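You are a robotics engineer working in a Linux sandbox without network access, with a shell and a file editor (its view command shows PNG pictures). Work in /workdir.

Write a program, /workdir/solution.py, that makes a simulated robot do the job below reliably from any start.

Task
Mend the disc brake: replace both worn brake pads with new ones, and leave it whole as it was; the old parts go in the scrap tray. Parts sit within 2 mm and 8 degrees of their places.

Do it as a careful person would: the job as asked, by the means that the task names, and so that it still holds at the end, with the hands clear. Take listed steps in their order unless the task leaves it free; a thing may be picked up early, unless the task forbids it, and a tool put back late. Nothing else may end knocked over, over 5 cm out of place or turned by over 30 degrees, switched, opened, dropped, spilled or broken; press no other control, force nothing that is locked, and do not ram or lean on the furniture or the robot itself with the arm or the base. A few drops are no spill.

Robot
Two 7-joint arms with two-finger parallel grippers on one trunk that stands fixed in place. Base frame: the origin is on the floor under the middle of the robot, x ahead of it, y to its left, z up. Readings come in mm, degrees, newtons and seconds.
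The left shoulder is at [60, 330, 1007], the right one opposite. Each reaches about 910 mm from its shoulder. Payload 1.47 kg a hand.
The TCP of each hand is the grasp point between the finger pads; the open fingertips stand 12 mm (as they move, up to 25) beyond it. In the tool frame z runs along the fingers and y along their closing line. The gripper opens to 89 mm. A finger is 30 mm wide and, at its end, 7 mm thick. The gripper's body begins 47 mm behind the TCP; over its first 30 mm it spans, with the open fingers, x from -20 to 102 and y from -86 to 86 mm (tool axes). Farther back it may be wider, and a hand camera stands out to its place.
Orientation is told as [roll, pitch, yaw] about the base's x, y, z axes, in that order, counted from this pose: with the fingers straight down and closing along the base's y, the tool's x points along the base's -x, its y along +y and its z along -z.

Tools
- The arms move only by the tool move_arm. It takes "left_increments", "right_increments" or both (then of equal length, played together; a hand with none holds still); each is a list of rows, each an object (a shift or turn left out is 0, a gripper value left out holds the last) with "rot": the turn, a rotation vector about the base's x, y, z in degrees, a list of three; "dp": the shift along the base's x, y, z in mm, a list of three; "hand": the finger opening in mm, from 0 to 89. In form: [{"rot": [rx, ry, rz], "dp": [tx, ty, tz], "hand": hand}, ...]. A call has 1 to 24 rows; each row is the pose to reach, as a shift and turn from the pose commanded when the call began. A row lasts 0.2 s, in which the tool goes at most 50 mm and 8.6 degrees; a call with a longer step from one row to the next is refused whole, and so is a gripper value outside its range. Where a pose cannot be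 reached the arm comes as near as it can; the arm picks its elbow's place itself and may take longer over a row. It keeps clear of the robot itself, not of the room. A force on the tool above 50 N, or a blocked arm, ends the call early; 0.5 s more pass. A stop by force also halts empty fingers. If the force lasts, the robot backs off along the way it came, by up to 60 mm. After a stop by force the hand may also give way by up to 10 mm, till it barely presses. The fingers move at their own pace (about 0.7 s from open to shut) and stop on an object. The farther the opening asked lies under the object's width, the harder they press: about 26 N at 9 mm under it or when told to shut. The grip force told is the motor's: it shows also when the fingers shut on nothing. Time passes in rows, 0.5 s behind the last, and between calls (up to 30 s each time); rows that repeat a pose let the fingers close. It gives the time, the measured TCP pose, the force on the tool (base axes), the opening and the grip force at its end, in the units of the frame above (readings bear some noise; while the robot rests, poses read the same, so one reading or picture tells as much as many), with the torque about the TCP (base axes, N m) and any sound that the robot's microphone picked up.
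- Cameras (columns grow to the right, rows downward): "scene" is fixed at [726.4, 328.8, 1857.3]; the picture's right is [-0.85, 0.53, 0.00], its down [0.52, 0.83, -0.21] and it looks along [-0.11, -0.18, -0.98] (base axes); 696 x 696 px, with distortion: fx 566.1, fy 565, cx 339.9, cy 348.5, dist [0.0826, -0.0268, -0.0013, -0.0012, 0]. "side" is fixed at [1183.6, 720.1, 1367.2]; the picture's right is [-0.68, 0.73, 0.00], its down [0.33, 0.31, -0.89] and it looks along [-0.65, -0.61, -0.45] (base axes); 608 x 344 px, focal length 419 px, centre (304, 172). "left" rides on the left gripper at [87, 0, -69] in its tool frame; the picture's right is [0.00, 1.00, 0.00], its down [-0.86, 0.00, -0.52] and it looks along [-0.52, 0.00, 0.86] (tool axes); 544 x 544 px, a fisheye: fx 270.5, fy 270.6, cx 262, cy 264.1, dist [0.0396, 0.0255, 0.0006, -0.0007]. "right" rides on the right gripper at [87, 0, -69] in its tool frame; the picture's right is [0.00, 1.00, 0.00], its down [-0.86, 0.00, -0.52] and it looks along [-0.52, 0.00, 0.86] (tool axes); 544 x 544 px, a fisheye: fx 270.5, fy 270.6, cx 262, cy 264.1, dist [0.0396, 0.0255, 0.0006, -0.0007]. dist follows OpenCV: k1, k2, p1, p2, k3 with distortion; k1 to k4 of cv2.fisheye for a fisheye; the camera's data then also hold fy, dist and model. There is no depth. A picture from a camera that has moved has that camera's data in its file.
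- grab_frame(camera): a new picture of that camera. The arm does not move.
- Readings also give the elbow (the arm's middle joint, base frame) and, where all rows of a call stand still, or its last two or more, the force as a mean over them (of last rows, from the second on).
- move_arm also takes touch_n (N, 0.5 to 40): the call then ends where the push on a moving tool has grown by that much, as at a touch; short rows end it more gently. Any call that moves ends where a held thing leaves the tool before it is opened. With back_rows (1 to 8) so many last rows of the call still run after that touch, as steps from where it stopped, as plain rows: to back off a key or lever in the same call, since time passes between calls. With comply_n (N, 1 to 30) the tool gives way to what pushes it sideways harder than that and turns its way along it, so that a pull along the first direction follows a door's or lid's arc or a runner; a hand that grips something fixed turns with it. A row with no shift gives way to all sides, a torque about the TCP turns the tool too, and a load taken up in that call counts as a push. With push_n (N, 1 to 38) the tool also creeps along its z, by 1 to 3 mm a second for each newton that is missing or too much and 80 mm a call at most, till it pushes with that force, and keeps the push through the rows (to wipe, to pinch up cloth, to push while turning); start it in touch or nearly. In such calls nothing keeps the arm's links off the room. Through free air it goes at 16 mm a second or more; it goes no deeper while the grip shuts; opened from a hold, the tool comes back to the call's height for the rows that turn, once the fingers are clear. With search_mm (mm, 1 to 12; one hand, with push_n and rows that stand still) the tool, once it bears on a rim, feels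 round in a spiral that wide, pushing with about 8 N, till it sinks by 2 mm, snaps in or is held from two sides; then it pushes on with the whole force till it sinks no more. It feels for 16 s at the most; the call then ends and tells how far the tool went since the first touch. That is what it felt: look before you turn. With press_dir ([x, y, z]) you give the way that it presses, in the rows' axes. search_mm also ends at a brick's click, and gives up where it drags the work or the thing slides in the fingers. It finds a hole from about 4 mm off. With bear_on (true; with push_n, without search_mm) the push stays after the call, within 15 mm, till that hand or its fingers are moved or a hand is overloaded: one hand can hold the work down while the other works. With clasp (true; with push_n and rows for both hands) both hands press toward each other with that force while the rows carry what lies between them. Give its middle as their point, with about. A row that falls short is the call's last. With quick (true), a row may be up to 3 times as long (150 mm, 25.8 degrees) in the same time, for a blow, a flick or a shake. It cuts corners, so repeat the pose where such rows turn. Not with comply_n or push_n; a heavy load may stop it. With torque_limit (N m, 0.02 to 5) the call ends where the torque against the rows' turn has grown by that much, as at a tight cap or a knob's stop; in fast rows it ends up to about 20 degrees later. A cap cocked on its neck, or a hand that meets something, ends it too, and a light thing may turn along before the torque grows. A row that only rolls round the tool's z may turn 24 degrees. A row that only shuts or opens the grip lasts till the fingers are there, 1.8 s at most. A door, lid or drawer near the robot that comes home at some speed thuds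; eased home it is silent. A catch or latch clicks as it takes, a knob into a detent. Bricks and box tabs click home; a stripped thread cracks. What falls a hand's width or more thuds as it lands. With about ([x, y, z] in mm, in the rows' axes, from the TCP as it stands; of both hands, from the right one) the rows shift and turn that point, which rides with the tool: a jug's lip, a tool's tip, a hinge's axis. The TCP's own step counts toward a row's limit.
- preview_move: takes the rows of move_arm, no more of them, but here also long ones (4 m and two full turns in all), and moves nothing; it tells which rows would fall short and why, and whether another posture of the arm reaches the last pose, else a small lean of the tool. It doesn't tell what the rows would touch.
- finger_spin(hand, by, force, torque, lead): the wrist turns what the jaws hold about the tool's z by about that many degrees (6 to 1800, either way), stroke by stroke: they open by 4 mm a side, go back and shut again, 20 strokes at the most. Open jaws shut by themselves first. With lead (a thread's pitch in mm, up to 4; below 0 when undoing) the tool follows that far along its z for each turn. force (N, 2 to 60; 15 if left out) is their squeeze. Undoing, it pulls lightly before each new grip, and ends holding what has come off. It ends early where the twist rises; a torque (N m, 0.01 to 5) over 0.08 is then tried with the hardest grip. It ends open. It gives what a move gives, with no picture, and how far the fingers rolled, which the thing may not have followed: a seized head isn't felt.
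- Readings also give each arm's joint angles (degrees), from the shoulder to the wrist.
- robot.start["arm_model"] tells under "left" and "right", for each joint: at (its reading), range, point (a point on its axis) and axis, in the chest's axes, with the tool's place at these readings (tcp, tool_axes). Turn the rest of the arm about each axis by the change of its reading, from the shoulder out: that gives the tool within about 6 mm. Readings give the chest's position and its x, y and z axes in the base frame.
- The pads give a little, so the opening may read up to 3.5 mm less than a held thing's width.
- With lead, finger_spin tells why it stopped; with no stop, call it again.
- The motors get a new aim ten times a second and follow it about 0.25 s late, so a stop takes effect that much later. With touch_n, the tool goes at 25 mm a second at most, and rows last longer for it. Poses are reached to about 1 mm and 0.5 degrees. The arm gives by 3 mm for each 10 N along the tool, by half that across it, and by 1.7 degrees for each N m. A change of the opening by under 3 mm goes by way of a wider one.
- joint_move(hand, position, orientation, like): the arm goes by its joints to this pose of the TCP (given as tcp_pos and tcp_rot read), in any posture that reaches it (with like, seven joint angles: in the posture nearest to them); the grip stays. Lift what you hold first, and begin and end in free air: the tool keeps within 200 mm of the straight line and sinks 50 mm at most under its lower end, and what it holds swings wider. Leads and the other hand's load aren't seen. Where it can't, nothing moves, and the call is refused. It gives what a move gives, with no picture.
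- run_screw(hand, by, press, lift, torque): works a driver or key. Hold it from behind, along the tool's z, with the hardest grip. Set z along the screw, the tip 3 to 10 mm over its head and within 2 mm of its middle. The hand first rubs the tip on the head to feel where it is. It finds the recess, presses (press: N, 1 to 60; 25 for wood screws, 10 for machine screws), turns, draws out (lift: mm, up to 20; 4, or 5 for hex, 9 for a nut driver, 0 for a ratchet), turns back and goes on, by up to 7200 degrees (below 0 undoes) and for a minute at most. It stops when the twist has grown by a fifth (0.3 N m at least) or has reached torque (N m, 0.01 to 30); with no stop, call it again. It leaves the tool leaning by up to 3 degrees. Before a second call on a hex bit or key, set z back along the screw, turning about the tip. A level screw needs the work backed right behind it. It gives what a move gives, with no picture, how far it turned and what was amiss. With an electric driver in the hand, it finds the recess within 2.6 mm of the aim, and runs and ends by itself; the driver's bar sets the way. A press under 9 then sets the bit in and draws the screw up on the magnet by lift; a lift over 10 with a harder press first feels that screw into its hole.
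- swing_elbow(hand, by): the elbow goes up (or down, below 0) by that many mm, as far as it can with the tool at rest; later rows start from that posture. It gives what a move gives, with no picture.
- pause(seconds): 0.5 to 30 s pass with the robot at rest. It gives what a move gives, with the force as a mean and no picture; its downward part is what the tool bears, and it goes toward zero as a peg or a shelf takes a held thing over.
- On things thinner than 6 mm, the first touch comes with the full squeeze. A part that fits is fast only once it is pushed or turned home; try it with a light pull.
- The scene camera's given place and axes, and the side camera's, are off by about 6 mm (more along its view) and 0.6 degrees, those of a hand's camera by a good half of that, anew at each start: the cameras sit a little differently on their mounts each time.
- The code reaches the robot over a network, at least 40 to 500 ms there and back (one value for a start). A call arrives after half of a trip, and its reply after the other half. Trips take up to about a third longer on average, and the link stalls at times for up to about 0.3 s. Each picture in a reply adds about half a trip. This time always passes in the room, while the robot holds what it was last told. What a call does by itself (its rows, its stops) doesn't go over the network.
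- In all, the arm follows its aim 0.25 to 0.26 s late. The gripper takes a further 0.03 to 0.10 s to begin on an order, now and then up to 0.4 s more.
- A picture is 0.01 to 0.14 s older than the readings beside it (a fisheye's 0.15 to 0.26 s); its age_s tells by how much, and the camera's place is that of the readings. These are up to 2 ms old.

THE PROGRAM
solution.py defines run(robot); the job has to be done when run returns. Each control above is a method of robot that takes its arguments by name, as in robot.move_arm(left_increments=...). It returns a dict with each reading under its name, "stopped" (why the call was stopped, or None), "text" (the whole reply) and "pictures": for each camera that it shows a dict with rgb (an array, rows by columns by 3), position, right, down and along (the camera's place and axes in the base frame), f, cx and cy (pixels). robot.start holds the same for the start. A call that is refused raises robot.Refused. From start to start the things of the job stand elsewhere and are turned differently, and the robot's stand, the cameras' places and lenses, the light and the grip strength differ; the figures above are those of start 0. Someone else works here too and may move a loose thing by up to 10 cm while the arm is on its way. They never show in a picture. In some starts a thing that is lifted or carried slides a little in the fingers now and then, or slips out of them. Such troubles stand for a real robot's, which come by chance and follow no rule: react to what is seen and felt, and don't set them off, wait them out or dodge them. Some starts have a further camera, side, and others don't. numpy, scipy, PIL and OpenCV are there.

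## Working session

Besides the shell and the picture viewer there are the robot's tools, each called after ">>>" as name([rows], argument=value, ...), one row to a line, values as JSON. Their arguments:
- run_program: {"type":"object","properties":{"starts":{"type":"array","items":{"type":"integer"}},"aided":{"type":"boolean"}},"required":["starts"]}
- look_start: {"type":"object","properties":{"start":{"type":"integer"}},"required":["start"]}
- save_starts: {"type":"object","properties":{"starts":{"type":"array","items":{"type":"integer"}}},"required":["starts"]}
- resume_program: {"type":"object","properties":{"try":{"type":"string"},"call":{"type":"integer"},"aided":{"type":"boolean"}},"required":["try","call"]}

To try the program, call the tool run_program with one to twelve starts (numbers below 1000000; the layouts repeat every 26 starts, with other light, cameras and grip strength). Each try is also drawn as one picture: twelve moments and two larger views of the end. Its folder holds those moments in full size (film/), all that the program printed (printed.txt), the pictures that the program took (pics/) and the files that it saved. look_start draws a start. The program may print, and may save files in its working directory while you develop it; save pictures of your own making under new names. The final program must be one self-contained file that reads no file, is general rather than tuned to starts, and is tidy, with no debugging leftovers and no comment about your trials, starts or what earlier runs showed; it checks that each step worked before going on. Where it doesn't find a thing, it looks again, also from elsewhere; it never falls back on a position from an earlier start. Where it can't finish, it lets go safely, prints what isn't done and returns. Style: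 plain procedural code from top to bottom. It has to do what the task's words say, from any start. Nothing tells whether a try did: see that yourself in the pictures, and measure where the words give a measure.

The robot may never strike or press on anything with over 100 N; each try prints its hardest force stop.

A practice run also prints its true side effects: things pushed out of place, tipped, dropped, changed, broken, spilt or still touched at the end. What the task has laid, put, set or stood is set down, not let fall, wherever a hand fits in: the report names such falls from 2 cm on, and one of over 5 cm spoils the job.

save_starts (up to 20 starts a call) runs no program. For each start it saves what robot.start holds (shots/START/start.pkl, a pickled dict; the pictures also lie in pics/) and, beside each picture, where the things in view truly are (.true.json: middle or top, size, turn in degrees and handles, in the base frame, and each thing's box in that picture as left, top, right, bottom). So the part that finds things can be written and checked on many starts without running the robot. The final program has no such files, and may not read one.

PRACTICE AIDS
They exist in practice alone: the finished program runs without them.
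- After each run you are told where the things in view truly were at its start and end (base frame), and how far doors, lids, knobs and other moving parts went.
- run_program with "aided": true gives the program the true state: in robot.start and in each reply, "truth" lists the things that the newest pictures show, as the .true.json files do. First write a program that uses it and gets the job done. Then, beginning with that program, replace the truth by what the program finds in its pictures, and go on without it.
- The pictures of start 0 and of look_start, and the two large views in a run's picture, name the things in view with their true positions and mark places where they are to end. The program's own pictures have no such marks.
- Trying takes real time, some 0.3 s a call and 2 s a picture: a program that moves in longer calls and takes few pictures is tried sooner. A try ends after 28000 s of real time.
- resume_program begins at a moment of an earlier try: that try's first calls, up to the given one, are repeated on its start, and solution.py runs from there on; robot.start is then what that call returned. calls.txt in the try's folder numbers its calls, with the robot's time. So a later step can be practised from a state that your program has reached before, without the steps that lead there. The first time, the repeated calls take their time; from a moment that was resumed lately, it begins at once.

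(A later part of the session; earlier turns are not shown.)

>>> run_program(starts=[2,14])

```text
start 2: the program crashed; ended at 369 s after 205 calls; force stops 0; side effects: none; picture: runs/027_start2/film.png
truly, at the start (base frame, mm): pad spacer middle [660.0, -100.0, 920.0], turned 180.0 degrees; new brake pad middle [689.0, -63.0, 835.0], turned -37.0 degrees; new brake pad middle [481.0, 1.0, 828.0], turned -179.0 degrees; pad pin middle [660.0, -95.0, 915.0], turned 180.0 degrees; worn brake pad middle [660.0, -110.0, 911.0], turned 180.0 degrees; worn brake pad middle [660.0, -91.0, 911.0], turned 0.0 degrees; scrap top [795.0, 15.0, 824.0], turned 180.0 degrees; spray bottle trigger middle [481.0, -331.0, 1000.0], turned to -0.0 degrees (shut 0.0, open 20.0); spray bottle middle [510.0, -320.0, 932.0], turned 20.0 degrees
truly, at the end (base frame, mm): pad spacer middle [535.0, -106.0, 854.0], turned 0.0 degrees; new brake pad middle [681.0, -44.0, 831.0], turned -39.0 degrees; new brake pad middle [470.0, 15.0, 823.0], turned -177.0 degrees; pad pin middle [652.0, 20.0, 825.0], turned 53.0 degrees; worn brake pad middle [660.0, -110.0, 911.0], turned 180.0 degrees; worn brake pad middle [660.0, -90.0, 911.0], turned 0.0 degrees; scrap top [795.0, 15.0, 824.0], turned 180.0 degrees; spray bottle middle [510.0, -320.0, 932.0], turned 20.0 degrees; spray bottle trigger middle [481.0, -331.0, 1000.0], turned to -0.0 degrees (shut 0.0, open 20.0); scrap tray middle [795.0, 15.0, 835.0], turned 180.0 degrees; parts brush middle [560.0, -460.0, 837.0], turned -170.0 degrees
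truly, parts that move: spray bottle trigger turns from 0 (shut) to 20 (open) degrees: -0 at the start, -0 to -0 on the way, -0 at the end; sliding jaw slides from 0 (shut) to 125 (open) mm: 0 at the start, 0 to 0 on the way, 0 at the end
  
                                                                                                   
                                                                                                   
                                                                                                   
                                                                                                   
                                                                                                   
                                                                                                   
                                                                                                   
                                                                                                   
                                                                                                   
                                                                                                   
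                                                                                                   
                                                                                                   
                                                                                                   
                                                                                                   
                                                                                                   
                                                                                                   
                                                                                                   
Traceback (most recent call last):
  File "solution.py", line 1830, in run
    try: _run(_Proxy(robot))
         ~~~~^^^^^^^^^^^^^^^
  File "solution.py", line 1860, in _run
    a,b=next_transfer(name,'bench',0);take(name,a);put(name,b);attempt(force_drag,name)
        ~~~~~~~~~~~~~^^^^^^^^^^^^^^^^
  File "solution.py", line 1779, in g
    t0=time.process_time();r=f(*a,**k)
                             ~^^^^^^^^
  File "solution.py", line 1425, in next_transfer
    raise Trouble("there is no way to move the %s" % name)
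<run_path>.Trouble: there is no way to move the spacer

start 14: the program ran to its end; ended at 559 s after 297 calls; force stops 0; side effects: none; picture: runs/027_start14/film.png
truly, at the start (base frame, mm): pad spacer middle [600.0, -40.0, 920.0], turned -90.0 degrees; new brake pad middle [572.0, 43.0, 831.0], turned 165.0 degrees; new brake pad middle [539.0, -129.0, 831.0], turned -66.0 degrees; pad pin middle [594.0, -40.0, 915.0], turned -90.0 degrees; worn brake pad middle [610.0, -40.0, 911.0], turned -90.0 degrees; worn brake pad middle [590.0, -40.0, 911.0], turned 90.0 degrees; scrap top [485.0, 95.0, 824.0], turned -90.0 degrees; scrap tray middle [485.0, 95.0, 835.0], turned -90.0 degrees; leaflet middle [673.0, 334.0, 953.0], turned -76.0 degrees
truly, at the end (base frame, mm): pad spacer middle [476.0, -43.0, 825.0], turned 91.0 degrees; new brake pad middle [571.0, 43.0, 831.0], turned 166.0 degrees; new brake pad middle [536.0, -121.0, 832.0], turned -46.0 degrees; pad pin middle [535.0, -40.0, 825.0], turned -143.0 degrees; worn brake pad middle [610.0, -40.0, 911.0], turned -90.0 degrees; worn brake pad middle [590.0, -40.0, 911.0], turned 90.0 degrees; scrap top [485.0, 95.0, 824.0], turned -90.0 degrees
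truly, parts that move: spray bottle trigger turns from 0 (shut) to 20 (open) degrees: -0 at the start, -0 to -0 on the way, -0 at the end; sliding jaw slides from 0 (shut) to 125 (open) mm: 0 at the start, 0 to 0 on the way, 0 at the end
 slide [-143.12   -1.5    85.65] err [ 0.06  1.59 -2.  ] F [-0.4  0.4 -0.1] w 0.1 22.8 10 
 539.4    slide [-143.12   -1.5    85.55] err [ 0.06  1.59 -2.1 ] F [ 0.3 -0.  -0.1] w 40.0 0.0  
 550.8   locate spacer [-97.99  -3.01   0.87] x[-0.16  0.   -0.99] z[-0.99 -0.01  0.16] q1.22 cpu2
END  559.4
```

```bash
cd /workdir; for s in 2 14; do grep -v '^ *$' runs/027_start$s/printed.txt | cut -c1-230 | head -120; done
```

```text
CAL 30 30 0.119 [-1.04  4.04 -4.19  0.04  0.37 -0.05 -7.53  1.42  0.22  2.88  0.06  0.04 -0.02]
  43.6 SURVEY right [ 660.13 -100.25  820.22] [('tray', array([-116.,  136.])), ('bottle', array([ 209., -143.])), ('leaflet', array([-55., 341.]))] cpu12
  60.2   locate first new pad [-54.17  41.81  12.49] x[ 0.09 -0.07  0.99] z[ 0.8  -0.59 -0.12] q1.01 cpu2
  74.1   locate second new pad [-122.41 -179.38    6.15] x[ 0.32  0.32 -0.89] z[ 0.95 -0.08  0.31] q0.94 cpu2
  90.7   locate first new pad [-54.07  42.04  12.45] x[ 0.11 -0.08  0.99] z[ 0.8  -0.59 -0.13] q1.03 cpu2
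DRAG first new pad left from [-54.07  42.04  12.45] x[ 0.11 -0.08  0.99] z[ 0.8  -0.59 -0.13] to [-97.32  16.95  12.45] x[ 0.11 -0.08  0.99] z[ 0.8  -0.59 -0.13] tool [-41.09  16.79  40.46] x[0.4  0.07 0.91] z[ 0.9   0.16 -0.41]
CAL 32 31 0.137 [ 0.44 -1.    0.54 -0.53  0.37 -0.24  0.   -0.01 -0.01  0.03  0.01 -0.    0.  ]
 129.2    slide [-44.51 -97.29 160.19] err [ 0.21  0.04 -0.13] F [-0.7 -0.2 -0.6] w 0.0 23.0  
 136.8    slide [-41.18  17.01  48.69] err [-0.09  0.19  0.22] F [-0.1  0.2  1.1] w 0.0 22.9 3 
 138.6    slide [-41.38  17.31  44.09] err [-0.29  0.49  7.62] F [ 0.6  0.6 -0.1] w 0.0 22.0 2 T
 142.9    slide [-84.95  -7.95  23.29] err [ -0.59   0.29 -17.18] F [-0.5 -0.8  2.5] w 0.0 22.8  
 144.7    slide [-84.74  -8.25  46.59] err [-0.39 -0.01 -1.88] F [0.9 0.  0.1] w 0.0 22.7 10 
 146.8    slide [-85.24  -8.45  86.79] err [-0.89 -0.21 -1.68] F [-0.4  0.4  0.1] w 0.0 22.7 10 
 148.2    slide [-85.24  -8.65  86.79] err [-0.89 -0.41 -1.68] F [-0.2 -0.7 -0.6] w 40.0 0.0  
 161.9   locate first new pad [-71.44  34.83   6.07] x[-0.17 -0.2   0.97] z[ 0.78 -0.63  0.01] q1.00 cpu2
 173.6   locate second new pad [-122.24 -179.47    6.26] x[ 0.3   0.32 -0.9 ] z[ 0.95 -0.08  0.3 ] q0.84 cpu2
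DRAG second new pad left from [-122.24 -179.47    6.26] x[ 0.3   0.32 -0.9 ] z[ 0.95 -0.08  0.3 ] to [-151.77 -184.72    6.26] x[ 0.3   0.32 -0.9 ] z[ 0.95 -0.08  0.3 ] tool [ -84.17 -168.88   47.36] x[ 0.34  0.94 -0.  ] z[-0. -0.
 186.7    slide [-127.21 -232.51   89.19] err [-0.57 -0.22  0.09] F [-0.3 -1.3 -0.9] w 0.1 22.7  
 190.7    slide [ -84.51 -169.15   55.39] err [-0.33 -0.27  0.03] F [-0.6 -1.1 -0.2] w 0.1 22.7 3 
 193.3    slide [ -84.21 -169.55   45.19] err [-0.03 -0.67  1.83] F [ 1.4  0.5 -0.1] w 0.1 21.9 2 T
 196.4    slide [-113.8  -174.49   34.59] err [ -0.09  -0.36 -12.77] F [ 0.  -0.5  2.6] w 0.1 23.3  
 198.0    slide [-114.5  -173.79   53.19] err [-0.79  0.34 -2.17] F [ 0.2 -0.4  0.2] w 0.1 23.0 10 
 200.1    slide [-114.3  -173.89   94.19] err [-0.59  0.24 -1.17] F [-0.1  0.3  0.6] w 0.1 22.6 10 
 201.5    slide [-113.7  -174.09   94.19] err [ 0.01  0.04 -1.17] F [0.2 0.2 0.5] w 39.9 0.1  
 212.1   locate second new pad [ -77.58 -188.4     1.27] x[-0.4  -0.02 -0.91] z[-0.91 -0.05  0.41] q0.37 cpu2
 212.1   locate second new pad [ -77.72 -188.98    0.96] x[-0.41 -0.03 -0.91] z[-0.91 -0.04  0.41] q0.39 cpu2
 212.1   locate second new pad [ -78.61 -185.87    4.25] x[-0.3   0.14 -0.94] z[-0.95 -0.15  0.28] q0.32 cpu2
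 212.1   locate second new pad [ -77.43 -188.55    1.65] x[-0.4  -0.03 -0.92] z[-0.92 -0.05  0.4 ] q0.39 cpu2
 241.5    slide [-32.86   0.03 116.99] err [ 0.65  0.   -0.11] F [0.2 0.7 0. ] w 10.8 28.0  
 243.6    slide [-74.06  -0.03 117.69] err [-0.55 -0.08  0.59] F [0.5 0.4 0.2] w 10.8 28.0 20  heard: pop
 246.8   hold pin [0.  0.7 0.1 0. ] lead [ 0.   0.7 -0.1] q0.84/0.87
 254.3    slide [-80.13 -19.74  27.39] err [-0.27  0.26  6.11] F [-0.   0.3  1. ] w 10.8 27.5 2.5 T
 271.2   locate pin [-64.95 -19.71   6.85] x[0.99 0.   0.13] z[-0.13 -0.    0.99] q1.24 cpu6
DRAG pin right from [-64.95 -19.71   6.85] x[0.99 0.   0.13] z[-0.13 -0.    0.99] to [-138.83   -6.79    6.85] x[0.99 0.   0.13] z[-0.13 -0.    0.99] tool [-56.17 -17.88  38.72] x[-0.59 -0.71 -0.37] z[ 0.24  0.29 -0.93]
 282.4    slide [-126.4   -35.41   87.09] err [-0.17  0.42  0.22] F [0.5 0.7 0.4] w 0.1 22.6  
 292.9    slide [-56.53 -17.41  46.99] err [-0.36  0.47  0.27] F [-0.2  0.2  0.2] w 0.1 22.8 3 
 295.7    slide [-55.53 -17.51  37.09] err [0.64 0.37 2.37] F [ 0.2 -0.4  0.5] w 0.1 22.4 2 T
 302.4    slide [-129.55   -4.52   31.49] err [ 0.5   0.45 -7.23] F [-0.2  0.5 -1.4] w 0.1 22.7  
 303.7    slide [-130.25   -4.82   47.69] err [-0.2   0.14  0.97] F [-0.2  0.6  0.4] w 0.1 22.6 10 
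 305.9    slide [-130.55   -5.12   86.89] err [-0.5  -0.16  0.17] F [0.5 0.4 0. ] w 0.1 22.3 10 
 307.0    slide [-130.35   -5.12   86.89] err [-0.3  -0.16  0.17] F [-0.4 -0.3  0.7] w 40.3 0.0  
 319.5   locate pin [-127.8   -17.56    5.07] x[ 0.59  0.8  -0.01] z[0.01 0.01 1.  ] q1.26 cpu6
 319.5 PLAN spacer -> rack right g0 th0f b4 a0 [   4.87 -124.97    8.1 ] x[-1.  0.  0.] z[0. 0. 1.] cpu0
 337.1    slide [  0.04  -0.32 141.29] err [ 0.05 -0.33  1.21] F [-0.8 -0.2  0.1] w 28.0 27.6  
 346.8   hold spacer [-0.1 -0.1  0.1  0. ] lead [ 0.1 -0.1 -0.1] q1.10/1.10
 354.1    slide [   4.83 -125.12   75.09] err [ 0.01 -0.15  2.41] F [0.2 1.4 0.9] w 28.0 27.5 3.5 T
 368.5   locate spacer [   5.48 -124.7     7.9 ] x[-1.   -0.01  0.01] z[ 0.01 -0.01  1.  ] q1.02 cpu2
END  368.5
Traceback (most recent call last):
  File "solution.py", line 1830, in run
    try: _run(_Proxy(robot))
         ~~~~^^^^^^^^^^^^^^^
  File "solution.py", line 1860, in _run
    a,b=next_transfer(name,'bench',0);take(name,a);put(name,b);attempt(force_drag,name)
        ~~~~~~~~~~~~~^^^^^^^^^^^^^^^^
  File "solution.py", line 1779, in g
    t0=time.process_time();r=f(*a,**k)
                             ~^^^^^^^^
  File "solution.py", line 1425, in next_transfer
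    raise Trouble("there is no way to move the %s" % name)
<run_path>.Trouble: there is no way to move the spacer
CAL 31 30 0.093 [ 2.05  0.7   0.88 -0.25  0.12 -0.21  0.5  -0.08  0.14  0.66  0.05  0.01 -0.05]
  46.6 SURVEY right [600.01 -40.3  820.14] [('tray', array([-116.,  136.])), ('bottle', array([ 207., -146.])), ('leaflet', array([-18., 347.]))] cpu11
  60.1   locate first new pad [-80.42 -98.05   8.32] x[ 0.29  0.12 -0.95] z[0.86 0.39 0.31] q0.99 cpu2
  80.7   locate second new pad [-33.14  62.4   12.63] x[0.08 0.31 0.95] z[ 0.23  0.92 -0.32] q0.89 cpu2
  98.3   locate first new pad [-80.48 -97.9    8.78] x[ 0.29  0.12 -0.95] z[0.87 0.39 0.31] q1.04 cpu2
DRAG first new pad right from [-80.48 -97.9    8.78] x[ 0.29  0.12 -0.95] z[0.87 0.39 0.31] to [-137.88  -49.64    8.78] x[ 0.29  0.12 -0.95] z[0.87 0.39 0.31] tool [-45.34 -82.68  45.81] x[-0.17 -0.98  0.  ] z[ 0.  0. -1.]
 109.3    slide [-101.14 -131.     90.86] err [ 0.25  0.32 -0.35] F [ 0.1 -0.1 -0.7] w 0.1 22.7  
 115.5    slide [-45.49 -82.85  53.56] err [-0.15 -0.18 -0.25] F [-0.2  1.   0.1] w 0.1 22.3 3 
 117.9    slide [-44.89 -82.36  46.56] err [0.45 0.32 4.75] F [0.  0.4 0.9] w 0.1 21.7 2 T
 124.8    slide [-101.54  -35.1    24.26] err [  1.2   -0.69 -21.55] F [ 1.6 -2.3  5.6] w 0.1 22.9  
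 126.7    slide [-104.34  -33.3    51.86] err [-1.6   1.11 -1.95] F [0.6 0.1 0.4] w 0.1 22.8 10 
 129.0    slide [-103.94  -34.2    91.76] err [-1.2   0.21 -2.05] F [0.4 0.2 1.1] w 0.1 22.3 10 
 130.4    slide [-103.94  -34.2    91.76] err [-1.2   0.21 -2.05] F [-0.9 -0.2 -0.1] w 39.9 0.1  
 142.0   locate first new pad [-97.66 -52.17  44.12] x[ 0.14  0.67 -0.73] z[ 0.66 -0.61 -0.43] q0.06 cpu2
 142.0   locate first new pad [-84.35 -43.03  29.06] x[-0.6  -0.75 -0.28] z[ 0.8  -0.6  -0.08] q0.09 cpu2
 142.0   locate first new pad [-82.65 -45.25  46.85] x[ 0.25  0.65 -0.72] z[ 0.34 -0.75 -0.57] q0.04 cpu2
 142.0   locate first new pad [-83.21 -49.57  49.41] x[-0.7  -0.64 -0.33] z[ 0.66 -0.39 -0.64] q0.06 cpu2
 174.2   locate first new pad [-37.81 -54.97  12.19] x[ 0.12 -0.37 -0.92] z[-0.74 -0.65  0.17] q0.28 cpu2
 174.2   locate first new pad [-80.35 -94.46  14.27] x[ 0.25 -0.2  -0.95] z[0.71 0.7  0.04] q0.86 cpu2
 193.1   locate second new pad [-33.6   62.34  12.5 ] x[0.08 0.3  0.95] z[ 0.24  0.92 -0.31] q0.99 cpu2
DRAG second new pad right from [-33.6   62.34  12.5 ] x[0.08 0.3  0.95] z[ 0.24  0.92 -0.31] to [13.4  79.39 12.5 ] x[0.08 0.3  0.95] z[ 0.24  0.92 -0.31] tool [-27.37  69.97  39.83] x[-0.17  0.97 -0.19] z[ 0.03 -0.19 -0.98]
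 205.8    slide [ -4.27 136.9   93.06] err [-0.24 -0.23 -0.18] F [ 0.9  0.1 -0.4] w 0.0 23.0  
 212.0    slide [-26.44  69.53  47.86] err [ 0.93 -0.44  0.03] F [-0.3  0.   0.6] w 0.0 22.9 3 
 215.1    slide [-27.34  69.83  35.86] err [ 0.03 -0.14  0.03] F [0.3 0.1 1.2] w 0.0 22.2 2 
 216.3    slide [-26.94  69.53  47.36] err [ 0.43 -0.44 -0.47] F [-0.5  1.  -1.3] w 0.0 23.0 10 
 219.6    slide [-3.11 94.3  96.36] err [-0.1   0.03 -0.62] F [ 0.3 -0.9 -0.1] w 0.0 22.3 10 
 221.1    slide [-3.41 94.5  96.96] err [-0.4   0.23 -0.02] F [0.  0.2 0.6] w 40.0 0.1  
 221.1 Setback: the second new pad could not be dragged
 239.8   locate second new pad [-33.79  62.34  12.2 ] x[0.09 0.29 0.95] z[ 0.24  0.92 -0.3 ] q1.08 cpu2
CAL 31 29 0.145 [ 4.7  -1.73 -3.64 -0.07  0.16  0.18  0.01 -0.01  0.01  0.02  0.   -0.    0.  ]
 293.9    slide [-33.22  -0.05 117.35] err [ 0.29 -0.07  0.27] F [-0.2  0.1  0.6] w 11.1 27.9  
 296.2    slide [-73.82  -0.69 116.85] err [-0.31 -0.73 -0.23] F [0.4 0.3 0.4] w 11.1 28.3 20  heard: pop
 301.2   hold pin [ 0.   0.7 -0.2  0. ] lead [0.5 0.5 0.2] q0.65/0.99
 307.8    slide [-77.28  26.61  27.75] err [ 0.09 -0.25  6.39] F [0.2 1.1 0.7] w 11.1 27.8 2.5 T
 326.5   locate pin [-65.25  16.91   5.52] x[ 0.71 -0.7   0.  ] z[-0.  0.  1.] q1.16 cpu5
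DRAG pin right from [-65.25  16.91   5.2 ] x[ 0.71 -0.7   0.  ] z[0. 0. 1.] to [-135.76   -8.64    5.2 ] x[ 0.71 -0.7   0.  ] z[0. 0. 1.] tool [-63.56  16.12  36.39] x[-0.75  0.63 -0.19] z[ 0.15 -0.12 -0.98]
 338.8    slide [-65.67 -38.5   86.95] err [ 0.58  0.19 -0.53] F [ 0.6 -0.   0.1] w 0.0 22.5  
 344.2    slide [-62.69  16.29  43.75] err [ 0.87  0.17 -0.64] F [ 0.7 -0.1 -0.2] w 0.0 22.7 3 
 346.6    slide [-63.29  16.29  37.15] err [0.27 0.18 4.76] F [-0.1  0.6  0.1] w 0.0 21.5 2 T
 353.5    slide [-132.93   -9.61   26.55] err [ 1.15 -0.17 -9.84] F [3.  0.1 4.2] w 0.0 22.9  
 355.0    slide [-135.13   -9.41   42.25] err [-1.05  0.03 -2.14] F [0.2 0.7 0.2] w 0.0 23.2 10 
 357.2    slide [-135.03   -9.71   83.05] err [-0.95 -0.27 -1.34] F [ 0.8 -0.5  0.2] w 0.0 22.8 10 
 358.7    slide [-134.93   -9.71   82.95] err [-0.85 -0.27 -1.44] F [0.1 0.2 0.6] w 39.9 0.0  
 397.2   locate pin [-72.33   9.92   5.65] x[ 0.61 -0.79 -0.  ] z[ 0. -0.  1.] q1.13 cpu6
 397.2 PLAN spacer -> rack right g0 th0f b4 a0 [   4.85 -125.      8.1 ] x[ 1. -0.  0.] z[0. 0. 1.] cpu1
 417.7    slide [  0.18  -0.09 140.55] err [ 0.19 -0.1   0.49] F [-0.3 -0.1  0.9] w 28.0 28.5  
 425.0   hold spacer [0.1 0.7 0.3 0.2] lead [ 0.3 -0.7 -0.3] q1.26/1.30
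 432.7    slide [   5.22 -124.8    74.55] err [0.17 0.2  2.59] F [1.2 0.2 0.2] w 28.0 27.7 3.5 T
 447.9   locate spacer [   5.72 -125.98    8.38] x[-1.   -0.   -0.04] z[-0.04  0.01  1.  ] q0.81 cpu2
 447.9 PLAN spacer -> bench left g0 th30f b6 a-10 [-126.99  -12.32    1.64] x[0.14 0.   0.99] z[-0.99 -0.02  0.14] cpu5
 465.6   shows spacer 0.78
 472.1    slide [ -14.68 -125.67   65.05] err [-0.3  -0.24  0.78] F [-0.2  0.  -0.6] w 27.9 28.0  
 482.7   hold spacer [ 0.2  0.7 -0.1  1. ] lead [ 0.3 -0.7  0.9] q1.11/1.11
 488.8    slide [-180.23  -13.35   27.75] err [ 0.72 -0.06  5.86] F [ 0.4 -0.8  1.1] w 27.9 27.8 2.5 T
 507.5   locate spacer [-125.75  -12.82    0.6 ] x[ 0.17 -0.    0.99] z[-0.99 -0.02  0.17] q1.00 cpu2
DRAG spacer left from [-125.64  -12.83    1.64] x[0.14 0.   0.99] z[-0.99 -0.02  0.14] to [-97.43  -2.61   1.64] x[0.14 0.   0.99] z[-0.99 -0.02  0.14] tool [-171.38  -13.31   39.65] x[ 0.17 -0.99  0.  ] z[-0. -0. -1.]
 522.7    slide [-198.98  -44.72   86.55] err [ 0.23  0.27 -0.02] F [ 1.6  0.8 -0.3] w 0.1 22.7  
 528.5    slide [-171.63  -12.86   47.85] err [-0.25  0.45  0.2 ] F [-0.1  0.  -0.2] w 0.1 22.5 3 
 531.2    slide [-170.93  -13.16   37.85] err [0.45 0.15 2.2 ] F [-0.4  0.2 -0.3] w 0.1 22.9 2 T
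 534.5    slide [-143.32   -4.2    38.05] err [-0.15 -1.11 -1.6 ] F [ 0.2 -0.7  3. ] w 0.1 22.6  
 535.5    slide [-143.02   -1.9    45.35] err [ 0.16  1.19 -2.3 ] F [ 0.5 -0.   0.1] w 0.1 22.5 10 
 537.9    slide [-143.12   -1.5    85.65] err [ 0.06  1.59 -2.  ] F [-0.4  0.4 -0.1] w 0.1 22.8 10 
 539.4    slide [-143.12   -1.5    85.55] err [ 0.06  1.59 -2.1 ] F [ 0.3 -0.  -0.1] w 40.0 0.0  
 550.8   locate spacer [-97.99  -3.01   0.87] x[-0.16  0.   -0.99] z[-0.99 -0.01  0.16] q1.22 cpu2
END  559.4
```

```bash
cd /workdir; ls; wc -l src/*.py; cat mk.sh dbg.sh summ.sh
```

```text
ba.py
base.py
brown.pkl
dbg.sh
dev.py
dry.py
efit.py
kin.py
lib.py
m003.npy
m006.npy
main.py
mk.sh
o0
o1
o2
p0.pkl
p1.pkl
pics
runs
shots
solution.py
src
src_026
start0
summ.sh
t1.py
t10.py
t11.py
t12.py
t13.py
t14.py
t15.py
t16.py
t17.py
t18.py
t19.py
t2.py
t20.py
t21.py
t22.py
t23.py
t24.py
t25.py
t26.py
t27.py
t28.py
t29.py
t3.py
t30.py
t31.py
t32.py
t33.py
t34.py
t35.py
t36.py
t37.py
t38.py
t4.py
t40.py
t41.py
t42.py
t43.py
t44.py
t45.py
t46.py
t47.py
t48.py
t5.py
t50.py
t51.py
t52.py
t6.py
t7.py
t8.py
t9.py
tail_base.py
tail_collect.py
tail_dbg.py
tail_drag.py
tail_hand.py
v
  154 src/a_geometry.py
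  106 src/b_shapes.py
  112 src/c_arm.py
  173 src/d_move.py
  158 src/e_pictures.py
  159 src/f_find.py
  113 src/g_survey.py
  177 src/h_parts.py
  273 src/i_plan.py
  240 src/j_handle.py
   95 src/k_run.py
 1760 total
#!/bin/bash
cat /workdir/src/[a-y]_*.py > /workdir/main.py
#!/bin/bash
cd /workdir; ./mk.sh; cat main.py tail_dbg.py > solution.py; python3 -c "import solution"
#!/bin/bash
for d in runs/$1_start*; do echo "== ${d#runs/} $(grep -c PLAN $d/printed.txt) plans, $(grep -c ' T$' $d/printed.txt) touches, $(grep -E '^END' $d/printed.txt) $(grep -o 'heard: snap' $d/printed.txt | head -1)"; grep -E "Setback|BUG|Not done|TRAY|REFUSED|Error" $d/printed.txt | cut -c1-200; done
```

```bash
cd /workdir; cat src/i_plan.py
```

```text
# ---------------------------------------------------------------- planning grasps and seats

FINGER_GAP, STEEP, CHANGE_OF_HANDS = 3.5, -0.35, 3.0
ESCAPES = np.array([distance * unit(Z + lean * turn(Z, yaw)[:3, 0]) for distance in (15, 25, 40, 60, 85)
                    for lean, yaw in [(0, 0)] + [(0.7, yaw) for yaw in range(0, 360, 45)]])


def loose_seat(pose, place, cost=0.0):
    return dict(pose=pose, place=place, out=8 * Z, steps=None, cost=cost)


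def fixture_seats(name, place):
    poses, out, steps, entered, push = SEATS[place, PARTS[name]["kind"]]
    axes = world[place][:3, :3]
    return [dict(pose=world[place] @ pose, place=place, out=axes @ out, steps=np.array(steps) @ axes.T, entered=entered, push=push, cost=0.0)
            for pose in poses]


def seat_of(name):
    """Where the part is: in a seat of a fixture, though maybe not home, or loose."""
    pose = world["parts"][name]
    for seat in fixture_seats(name, "brake") + fixture_seats(name, "rack"):
        offset, twist = difference(seat["pose"], pose)
        rise = offset @ unit(seat["out"])
        if length(offset - rise * unit(seat["out"])) < 5 and rise < 0.8 * length(seat["out"]) and length(twist) < 15:
            return dict(seat, home=seat["pose"], pose=pose, rise=rise)
    in_tray = np.abs(carry(inverse(world["tray"]) @ pose, middle_of(name))) < TRAY[0, 3, :3] + [-6, -6, 28]
    return loose_seat(pose, "tray" if in_tray.all() else "bench")


def lying(name, spot, lean, yaw):
    """The part's poses with its lowest corner over the spot's level."""
    poses = turn(Z, yaw) @ turn(Y, lean) @ shift(*-middle_of(name))
    return spot @ shift(0.0, 0.0, -heights(placed(poses, part_boxes(name)))[0].min(-1)) @ poses


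def tray_seats(name):
    """Ways to lay the part in the tray; the flatter it lies when let go, the better."""
    x, y, lean, yaw = combinations((-26, 0, 26), (-11, 0, 11), (-90, -75, -60, -45, -25, 25, 45, 60, 72), range(0, 360, 45))
    poses = lying(name, world["tray"] @ shift(x, y, 4.0), lean, yaw)
    walls = join(placed(world["tray"], TRAY[1:]), surroundings([name, "tray"])[1:])
    gaps = clearance(placed(poses, part_boxes(name)), walls, 6)
    costs = 8 * np.cos(np.radians(lean)) ** 3 + 4 / np.maximum(gaps, 0.1) + 2 * (x == 0)
    return [loose_seat(pose, "tray", cost) for pose, cost in zip(poses[gaps > 2], costs[gaps > 2])]


def bench_seats(name):
    """Ways, a little different each time, to lay the part down on bare bench near the rack."""
    places = carry(world["rack"], combinations(range(-150, 151, 30), range(-30, 211, 30), [0]).T + CHANCE.uniform(-8, 8, 3) * [1, 1, 0])
    ground = places[:, None] + spots(12, (-42, 42, -42, 42, 0, 0))
    wood, seen = np.zeros((2,) + ground.shape[:2])
    for view in world["survey"]:
        pixels = project(view, ground)
        shown = inside(view, pixels) * sample(view["free"], pixels) * ~hidden(ground, eye_pose(view)[:3, 3], surroundings())
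        wood, seen = wood + shown * sample(colour_map(view, "wood"), pixels), seen + shown
    room = clearance(placed(shift(*places.T), solid((0, 0, 0, 0, 5, 150))), surroundings([name])[1:], 90)
    room *= (wood / (seen + 0.1)).mean(1) > 0.7
    chosen = []
    while room.max() > 40 and len(chosen) < 6:
        chosen.append(places[room.argmax()])
        room[length(places - chosen[-1]) < 50] = 0
    rests = PARTS[name]["rests"]
    leans, yaws = combinations([*rests, *([-60, -30, 0, 30, 55] if holder_of(name) else [])], np.arange(0, 360, 30) + CHANCE.uniform(0, 30))
    return [loose_seat(pose, "bench", 50 * (lean not in rests))
            for place in chosen for pose, lean in zip(lying(name, shift(*place), leans, yaws), leans)]


def free_seats(name, place):
    if place in ("tray", "bench"):
        return tray_seats(name) if place == "tray" else bench_seats(name)
    in_the_way = [placed(pose, part_boxes(other)) for other, pose in world["parts"].items() if other != name
                  and (PARTS[other]["kind"] == PARTS[name]["kind"] or seat_of(other)["place"] != "brake")]
    return [seat for seat in fixture_seats(name, place) if clearance(
        placed(shift(*np.outer(seat["out"], [0, 0.5, 1])) @ seat["pose"], part_boxes(name)), join(*in_the_way)).min() > 1.5]


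def hand_at(tools, width, opening):
    """The room that the hand takes as it shuts from the opening on the width; its body counts as bulkier than it is."""
    boxes = gripper(width, opening)
    boxes[8:] = grown(boxes[8:], 2.5)
    return placed(tools, boxes)


def make_grasps(tools, width, opening, costs):
    """Records of the tool's pose and the hand's room in the part's frame, the fingers' two widths and the cost."""
    boxes = hand_at(tools, width, opening)
    grasps = np.zeros(len(tools), [("tool", float, (4, 4)), ("room", float, boxes.shape[1:]),
                                   ("width", float), ("opening", float), ("cost", float)])
    for field, values in zip(grasps.dtype.names, (tools, boxes, width, opening, costs)):
        grasps[field] = values
    return grasps


def grasp_choices(hand, name, poses, skew=0.0):
    """Ways to grip the part from above in any of the poses, square to its faces or by chance up to skew degrees off.

    A scant hold costs, and so does a poor sight of the end that leads.
    """
    part, choices = PARTS[name], []
    table = combinations(range(-180, 180, 15), (0, 180), part["bites"], (-10, -7, -3.5, 0, 3.5, 7, 10))
    for rank, grip in enumerate(part["grips"]):
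        tilt, flip, bite, aside = np.tile(table, 6) if skew else table
        frame, (depth, half, height) = np.vstack([grip[:3], [0, 0, 0, 1]]), grip[3, :3]
        tip, opening = tip_length(2 * half), 2 * half + 2 * FINGER_GAP + skew / 3
        askew = CHANCE.uniform(-1, 1, (len(tilt), 3)) * [skew, min(skew, 7), skew]
        tools = frame @ turn(Y, tilt) @ turn(askew) @ shift(aside, 0.0, tip - bite) @ turn(Z, flip) @ DOWNWARD
        costs = np.sqrt(rank) + np.abs(aside) / 25 + np.maximum(8 - bite, 0) / 10 + length(askew[:, ::2]) / 4
        downward = (np.unique(poses[:, 2, :3].round(2), axis=0) @ tools[:, :3, 2].T < STEEP).any(0)
        tools, costs = tools[downward], costs[downward]
        local = carry(inverse(tools) @ frame, spots(1.5, *[(-depth, depth, y, y, -height, height) for y in (-half, half)]))
        cover = (np.abs(local[..., 0]) < np.where(local[..., 2] < tip - 2.5, 15, 12.5)) & (local[..., 2] < tip)
        cover = np.min([side.mean(1) for side in np.split(cover, 2, 1)], 0)
        tools, costs = tools[cover > 0.5], (costs + 9 * (1 - cover))[cover > 0.5]
        eyes = carry(tools, world[hand]["lens"][None])[:, 0]
        costs += np.maximum(8 - angle_between(frame[:3, 3] - eyes, part["lead"] - eyes), 0) / 3
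        usable = clearance(placed(tools, gripper(opening - 4, opening)[:6]), part["boxes"], 2) > 0.8
        choices.append(make_grasps(tools[usable], 2 * half, opening, costs[usable]))
    return np.concatenate(choices)


def between_fingers(way, tool):
    """The way without its share along the fingers' closing line."""
    return way - tool[..., :3, 1] * (way * tool[..., :3, 1]).sum(-1, keepdims=True)


def holding_costs(hand, name, seats, grasps):
    """For each seat and grasp, the cost of holding the part there and drawing it out; infinite if that can't be done."""
    fixed, costs = surroundings([name]), np.full((len(seats), len(grasps)), np.inf)
    poses, outs = (np.array([seat[key] for seat in seats]).reshape(shape) for key, shape in (("pose", (-1, 4, 4)), ("out", (-1, 3))))
    pairs = np.argwhere(poses[:, 2, :3] @ grasps["tool"][:, :3, 2].T < STEEP)
    for some in np.array_split(pairs, len(pairs) // 2000 + 1):
        s, g = some.T
        gaps = np.full(len(s), np.inf)
        for share, things in ((0, fixed[:1]), (0, fixed), (1, fixed), (0.5, fixed), (0.2, fixed)):
            ways = between_fingers(outs[s], poses[s] @ grasps["tool"][g])
            gaps = np.minimum(gaps, clearance(placed(shift(*share * ways.T) @ poses[s], grasps["room"][g]), things, 5))
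            s, g, gaps = s[gaps > 0.3], g[gaps > 0.3], gaps[gaps > 0.3]
        if len(s):
            tools = poses[s] @ grasps["tool"][g]
            joints, reached = postures(hand, tools)
            reached &= solve(hand, shift(*(outs[s] + ESCAPES[0]).T) @ tools, joints, 5)[1]
            arm_gaps = clearance(arm_boxes(hand, joints), no_go([name]), 40)
            lean = angle_between(tools[:, :3, 2], -Z) / 45
            cost = (3 / (gaps + 0.3) + 20 / np.maximum(arm_gaps, 1) + lean ** 2 + lean ** 6 / 2
                    + 8 / (np.maximum(limit_margin(hand, joints), 0) + 4))
            costs[s, g] = np.where(reached & (arm_gaps > FREE_AIR + 4), cost, np.inf)
    return costs


def way_out(hand, name, seat, grasp):
    """The tool's poses from the seat to free air, with or without the part, and the posture at their end; or None."""
    fixed, held = surroundings([name]), placed(inverse(grasp["tool"]), part_boxes(name))
    home, opened = seat["pose"] @ grasp["tool"], gripper(grasp["opening"])
    start = shift(*between_fingers(seat["out"], home)) @ home
    ends = shift(*ESCAPES.T) @ start
    joints, free = solve(hand, ends, np.repeat(postures(hand, start[None])[0], len(ends), 0), 8)
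    left_behind = placed(seat["pose"], part_boxes(name))
    free &= arm_clearance(hand, joints, join(hand_at(np.eye(4), grasp["width"], grasp["opening"]), held), no_go([name])) > FREE_AIR + 1
    free &= clearance(placed(ends, opened), left_behind) > FREE_AIR + 1
    drawn_out = placed(shift(*np.outer(start[:3, 3] - home[:3, 3], [0, 0.3, 0.6, 1])) @ home, held)
    gaps = clearance(drawn_out, fixed)
    free &= seat["steps"] is not None or gaps.min() > min(gaps[0], 0) - 1
    for share in (0.05, 0.12, 0.25, 0.45, 0.7):
        tools = shift(*share * ESCAPES.T) @ start
        free &= clearance(hand_at(tools, grasp["width"], grasp["opening"]), fixed) > 1
        free &= clearance(placed(tools, held), fixed) > min(gaps[-1], 1) - 0.5
        free &= clearance(placed(tools, opened), left_behind) > 0.8
    if not free.any():
        return None
    return dict(hand=hand, seat=seat, grasp=grasp, poses=[home, start, ends[free.argmax()]], joints=joints[free.argmax()])


def best_transfer(hand, name, seats, grasps, whim):
    """The cheapest way to take the part with one of the grasps (None if it is held), the way to a seat, and their cost; or None."""
    held = holder_of(name)
    costs = np.zeros(1) if held else grasps["cost"] + holding_costs(hand, name, [seat_of(name)], grasps)[0]
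    costs += whim * CHANCE.random(len(grasps)) + CHANGE_OF_HANDS * (hand != world["hand"])
    usable = np.argsort(costs)[:min(np.isfinite(costs).sum(), 20000 // (len(seats) + 1))]
    grasps, table = grasps[usable], holding_costs(hand, name, seats, grasps[usable]) + costs[usable]
    table += (np.array([seat["cost"] for seat in seats]) + whim * CHANCE.random(len(seats)))[:, None]
    for _ in range(40):
        if not np.isfinite(table).any():
            break
        s, g = np.unravel_index(table.argmin(), table.shape)
        taking = None if held else way_out(hand, name, seat_of(name), grasps[g])
        putting = way_out(hand, name, seats[s], grasps[g])
        if "path" in seats[s] and clearance(placed(seats[s]["path"], grasps["room"][g]), surroundings([name])).min() < 0.3:
            putting = None
        if putting and (held or taking):
            return taking, putting, table[s, g]
        table[s if held or taking else slice(None), g] = np.inf
    return None


def with_onward_costs(name, seats, goals):
    """The seats, each with the cost added of going on from it to one of the goals; a high one where no hand can do that."""
    onward, goals = np.full(len(seats), 60.0), sorted(goals, key=lambda goal: goal["cost"] + 20 * CHANCE.random())[:20]
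    for hand in HANDS:
        grasps = grasp_choices(hand, name, np.array([goal["pose"] for goal in goals]).reshape(-1, 4, 4))
        costs = holding_costs(hand, name, goals, grasps) + np.array([goal["cost"] for goal in goals])[:, None]
        costs = grasps["cost"] + costs.min(0, initial=np.inf) + CHANGE_OF_HANDS * (hand != world["hand"])
        usable = CHANCE.permutation(np.nonzero(np.isfinite(costs))[0])[:2500]
        table = holding_costs(hand, name, seats, grasps[usable]) + costs[usable]
        for s in np.nonzero(table.min(1, initial=np.inf) < onward)[0]:
            if way_out(hand, name, seats[s], grasps[usable[table[s].argmin()]]):
                onward[s] = table[s].min()
    return [dict(seat, cost=seat["cost"] + cost) for seat, cost in zip(seats, onward)]


def drag_seats(name, goals):
    """Poses to which the part can slide from where it lies; the more room they give and the nearer a cheap goal, the better."""
    pose, fixed = world["parts"][name], surroundings([name])[1:]
    heading, distance = combinations(range(0, 360, 20), (15, 30, 50, 75))
    paths = shift(*(turn(Z, heading)[:, :3, 0] * distance[:, None]).T[..., None] * np.linspace(0, 1, 16)) @ pose
    gaps = clearance(placed(paths.reshape(-1, 4, 4), part_boxes(name)), fixed).reshape(paths.shape[:2])
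    middles = carry(paths[:, -1], middle_of(name)[None])[:, 0]
    taller = fixed[heights(fixed)[1] > heights(placed(pose, part_boxes(name)))[0].min() + 2]
    room = clearance(placed(shift(*middles.T), solid((0, 0, 0, 0, -50, 150))), taller, 40)
    to_go = np.min([np.full(len(middles), 100)] + [goal["cost"] + length(middles - goal["pose"][:3, 3]) / 6 for goal in goals], 0)
    costs = to_go - room / 3 + distance / 20 + off_work_area(middles) / 2
    free = gaps.min(1) > min(gaps[0, 0], 0) - 0.7
    return [dict(loose_seat(path[-1], "bench", cost), path=path) for path, cost in zip(paths[free], costs[free])]


def fingertip_presses(name):
    """Ways to set the shut fingers on top of the part, in the form of grasps."""
    pose = world["parts"][name]
    above = carry(pose, middle_of(name)) + spots(2, (-30, 30, -30, 30, 60, 60))
    enter, leave = trace(above, -Z, placed(pose, grown(part_boxes(name), -0.5)))
    depths = np.where(enter < leave, enter, np.inf).min(1)
    tops = (above - depths.min() * Z)[depths < depths.min() + 1]
    yaw, lean, roll = combinations(range(0, 360, 20), range(-66, 67, 11), (-30, 0, 30))
    tools = turn(Z, yaw) @ turn(Y, lean) @ turn(X, roll) @ DOWNWARD
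    lowest = np.c_[-np.sign(tools[:, 2, :2].round(3)) * [12.5, 7], np.full(len(tools), tip_length(0))]
    tools = shift(*tops.mean(0)) @ tools @ shift(*-lowest.T)
    return make_grasps(inverse(pose) @ tools, 0.0, 0.0, np.abs(roll) / 15)


def next_transfer(name, place, whim):
    """The ways for the part's next move toward the place: straight there, or else to the rack or bench for a new grip.

    The brake is served from the rack alone, where the part stands square. A hold that fails three times is given up. A part
    that lies too close to something for a square grip is dragged clear or gripped askew.
    """
    holder, now = holder_of(name), seat_of(name)["place"]
    stations = {"brake": ["rack", "bench"], "rack": ["rack", "bench"], "tray": ["tray", "bench"], "bench": ["bench"]}[place]
    if place == "brake" and not holder and now in ("brake", "rack"):
        stations = ["brake", "rack", "bench"] if now == "brake" else ["brake", "bench"]
    if holder and world[holder]["tries"] >= 3:
        stations = ["bench"]
    options = [(station, 0) for station in stations] + ([] if holder else [("bench", 10), ("bench", 18), ("bench", 25), ("bench", 25)])
    if not holder and now in ("bench", "tray"):
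        options.insert(len(stations) + (CHANCE.random() < whim / 5), ("drag", 0))
    seats = {}
    for station, skew in options:
        if station not in seats:
            seats[station] = drag_seats(name, seats["bench"]) if station == "drag" else free_seats(name, station)
            if holder:
                fitting = np.isfinite(holding_costs(holder, name, seats[station], world[holder]["grasp"][None]))
                seats[station] = list(itertools.compress(seats[station], fitting))
            if station in ("bench", "drag"):
                goals = seats["bench"] if station == "drag" else free_seats(name, "tray" if place == "tray" else "rack")
                seats[station] = with_onward_costs(name, seats[station], goals)
        transfers = []
        for hand in [holder] if holder else HANDS:
            grasps = (world[hand]["grasp"][None] if holder else fingertip_presses(name) if station == "drag"
                      else grasp_choices(hand, name, world["parts"][name][None], skew))
            transfers.append(best_transfer(hand, name, seats[station], grasps, whim))
        if any(transfers):
            return min(filter(None, transfers), key=lambda transfer: transfer[2])[:2]
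    raise Trouble("there is no way to move the %s" % name)
```

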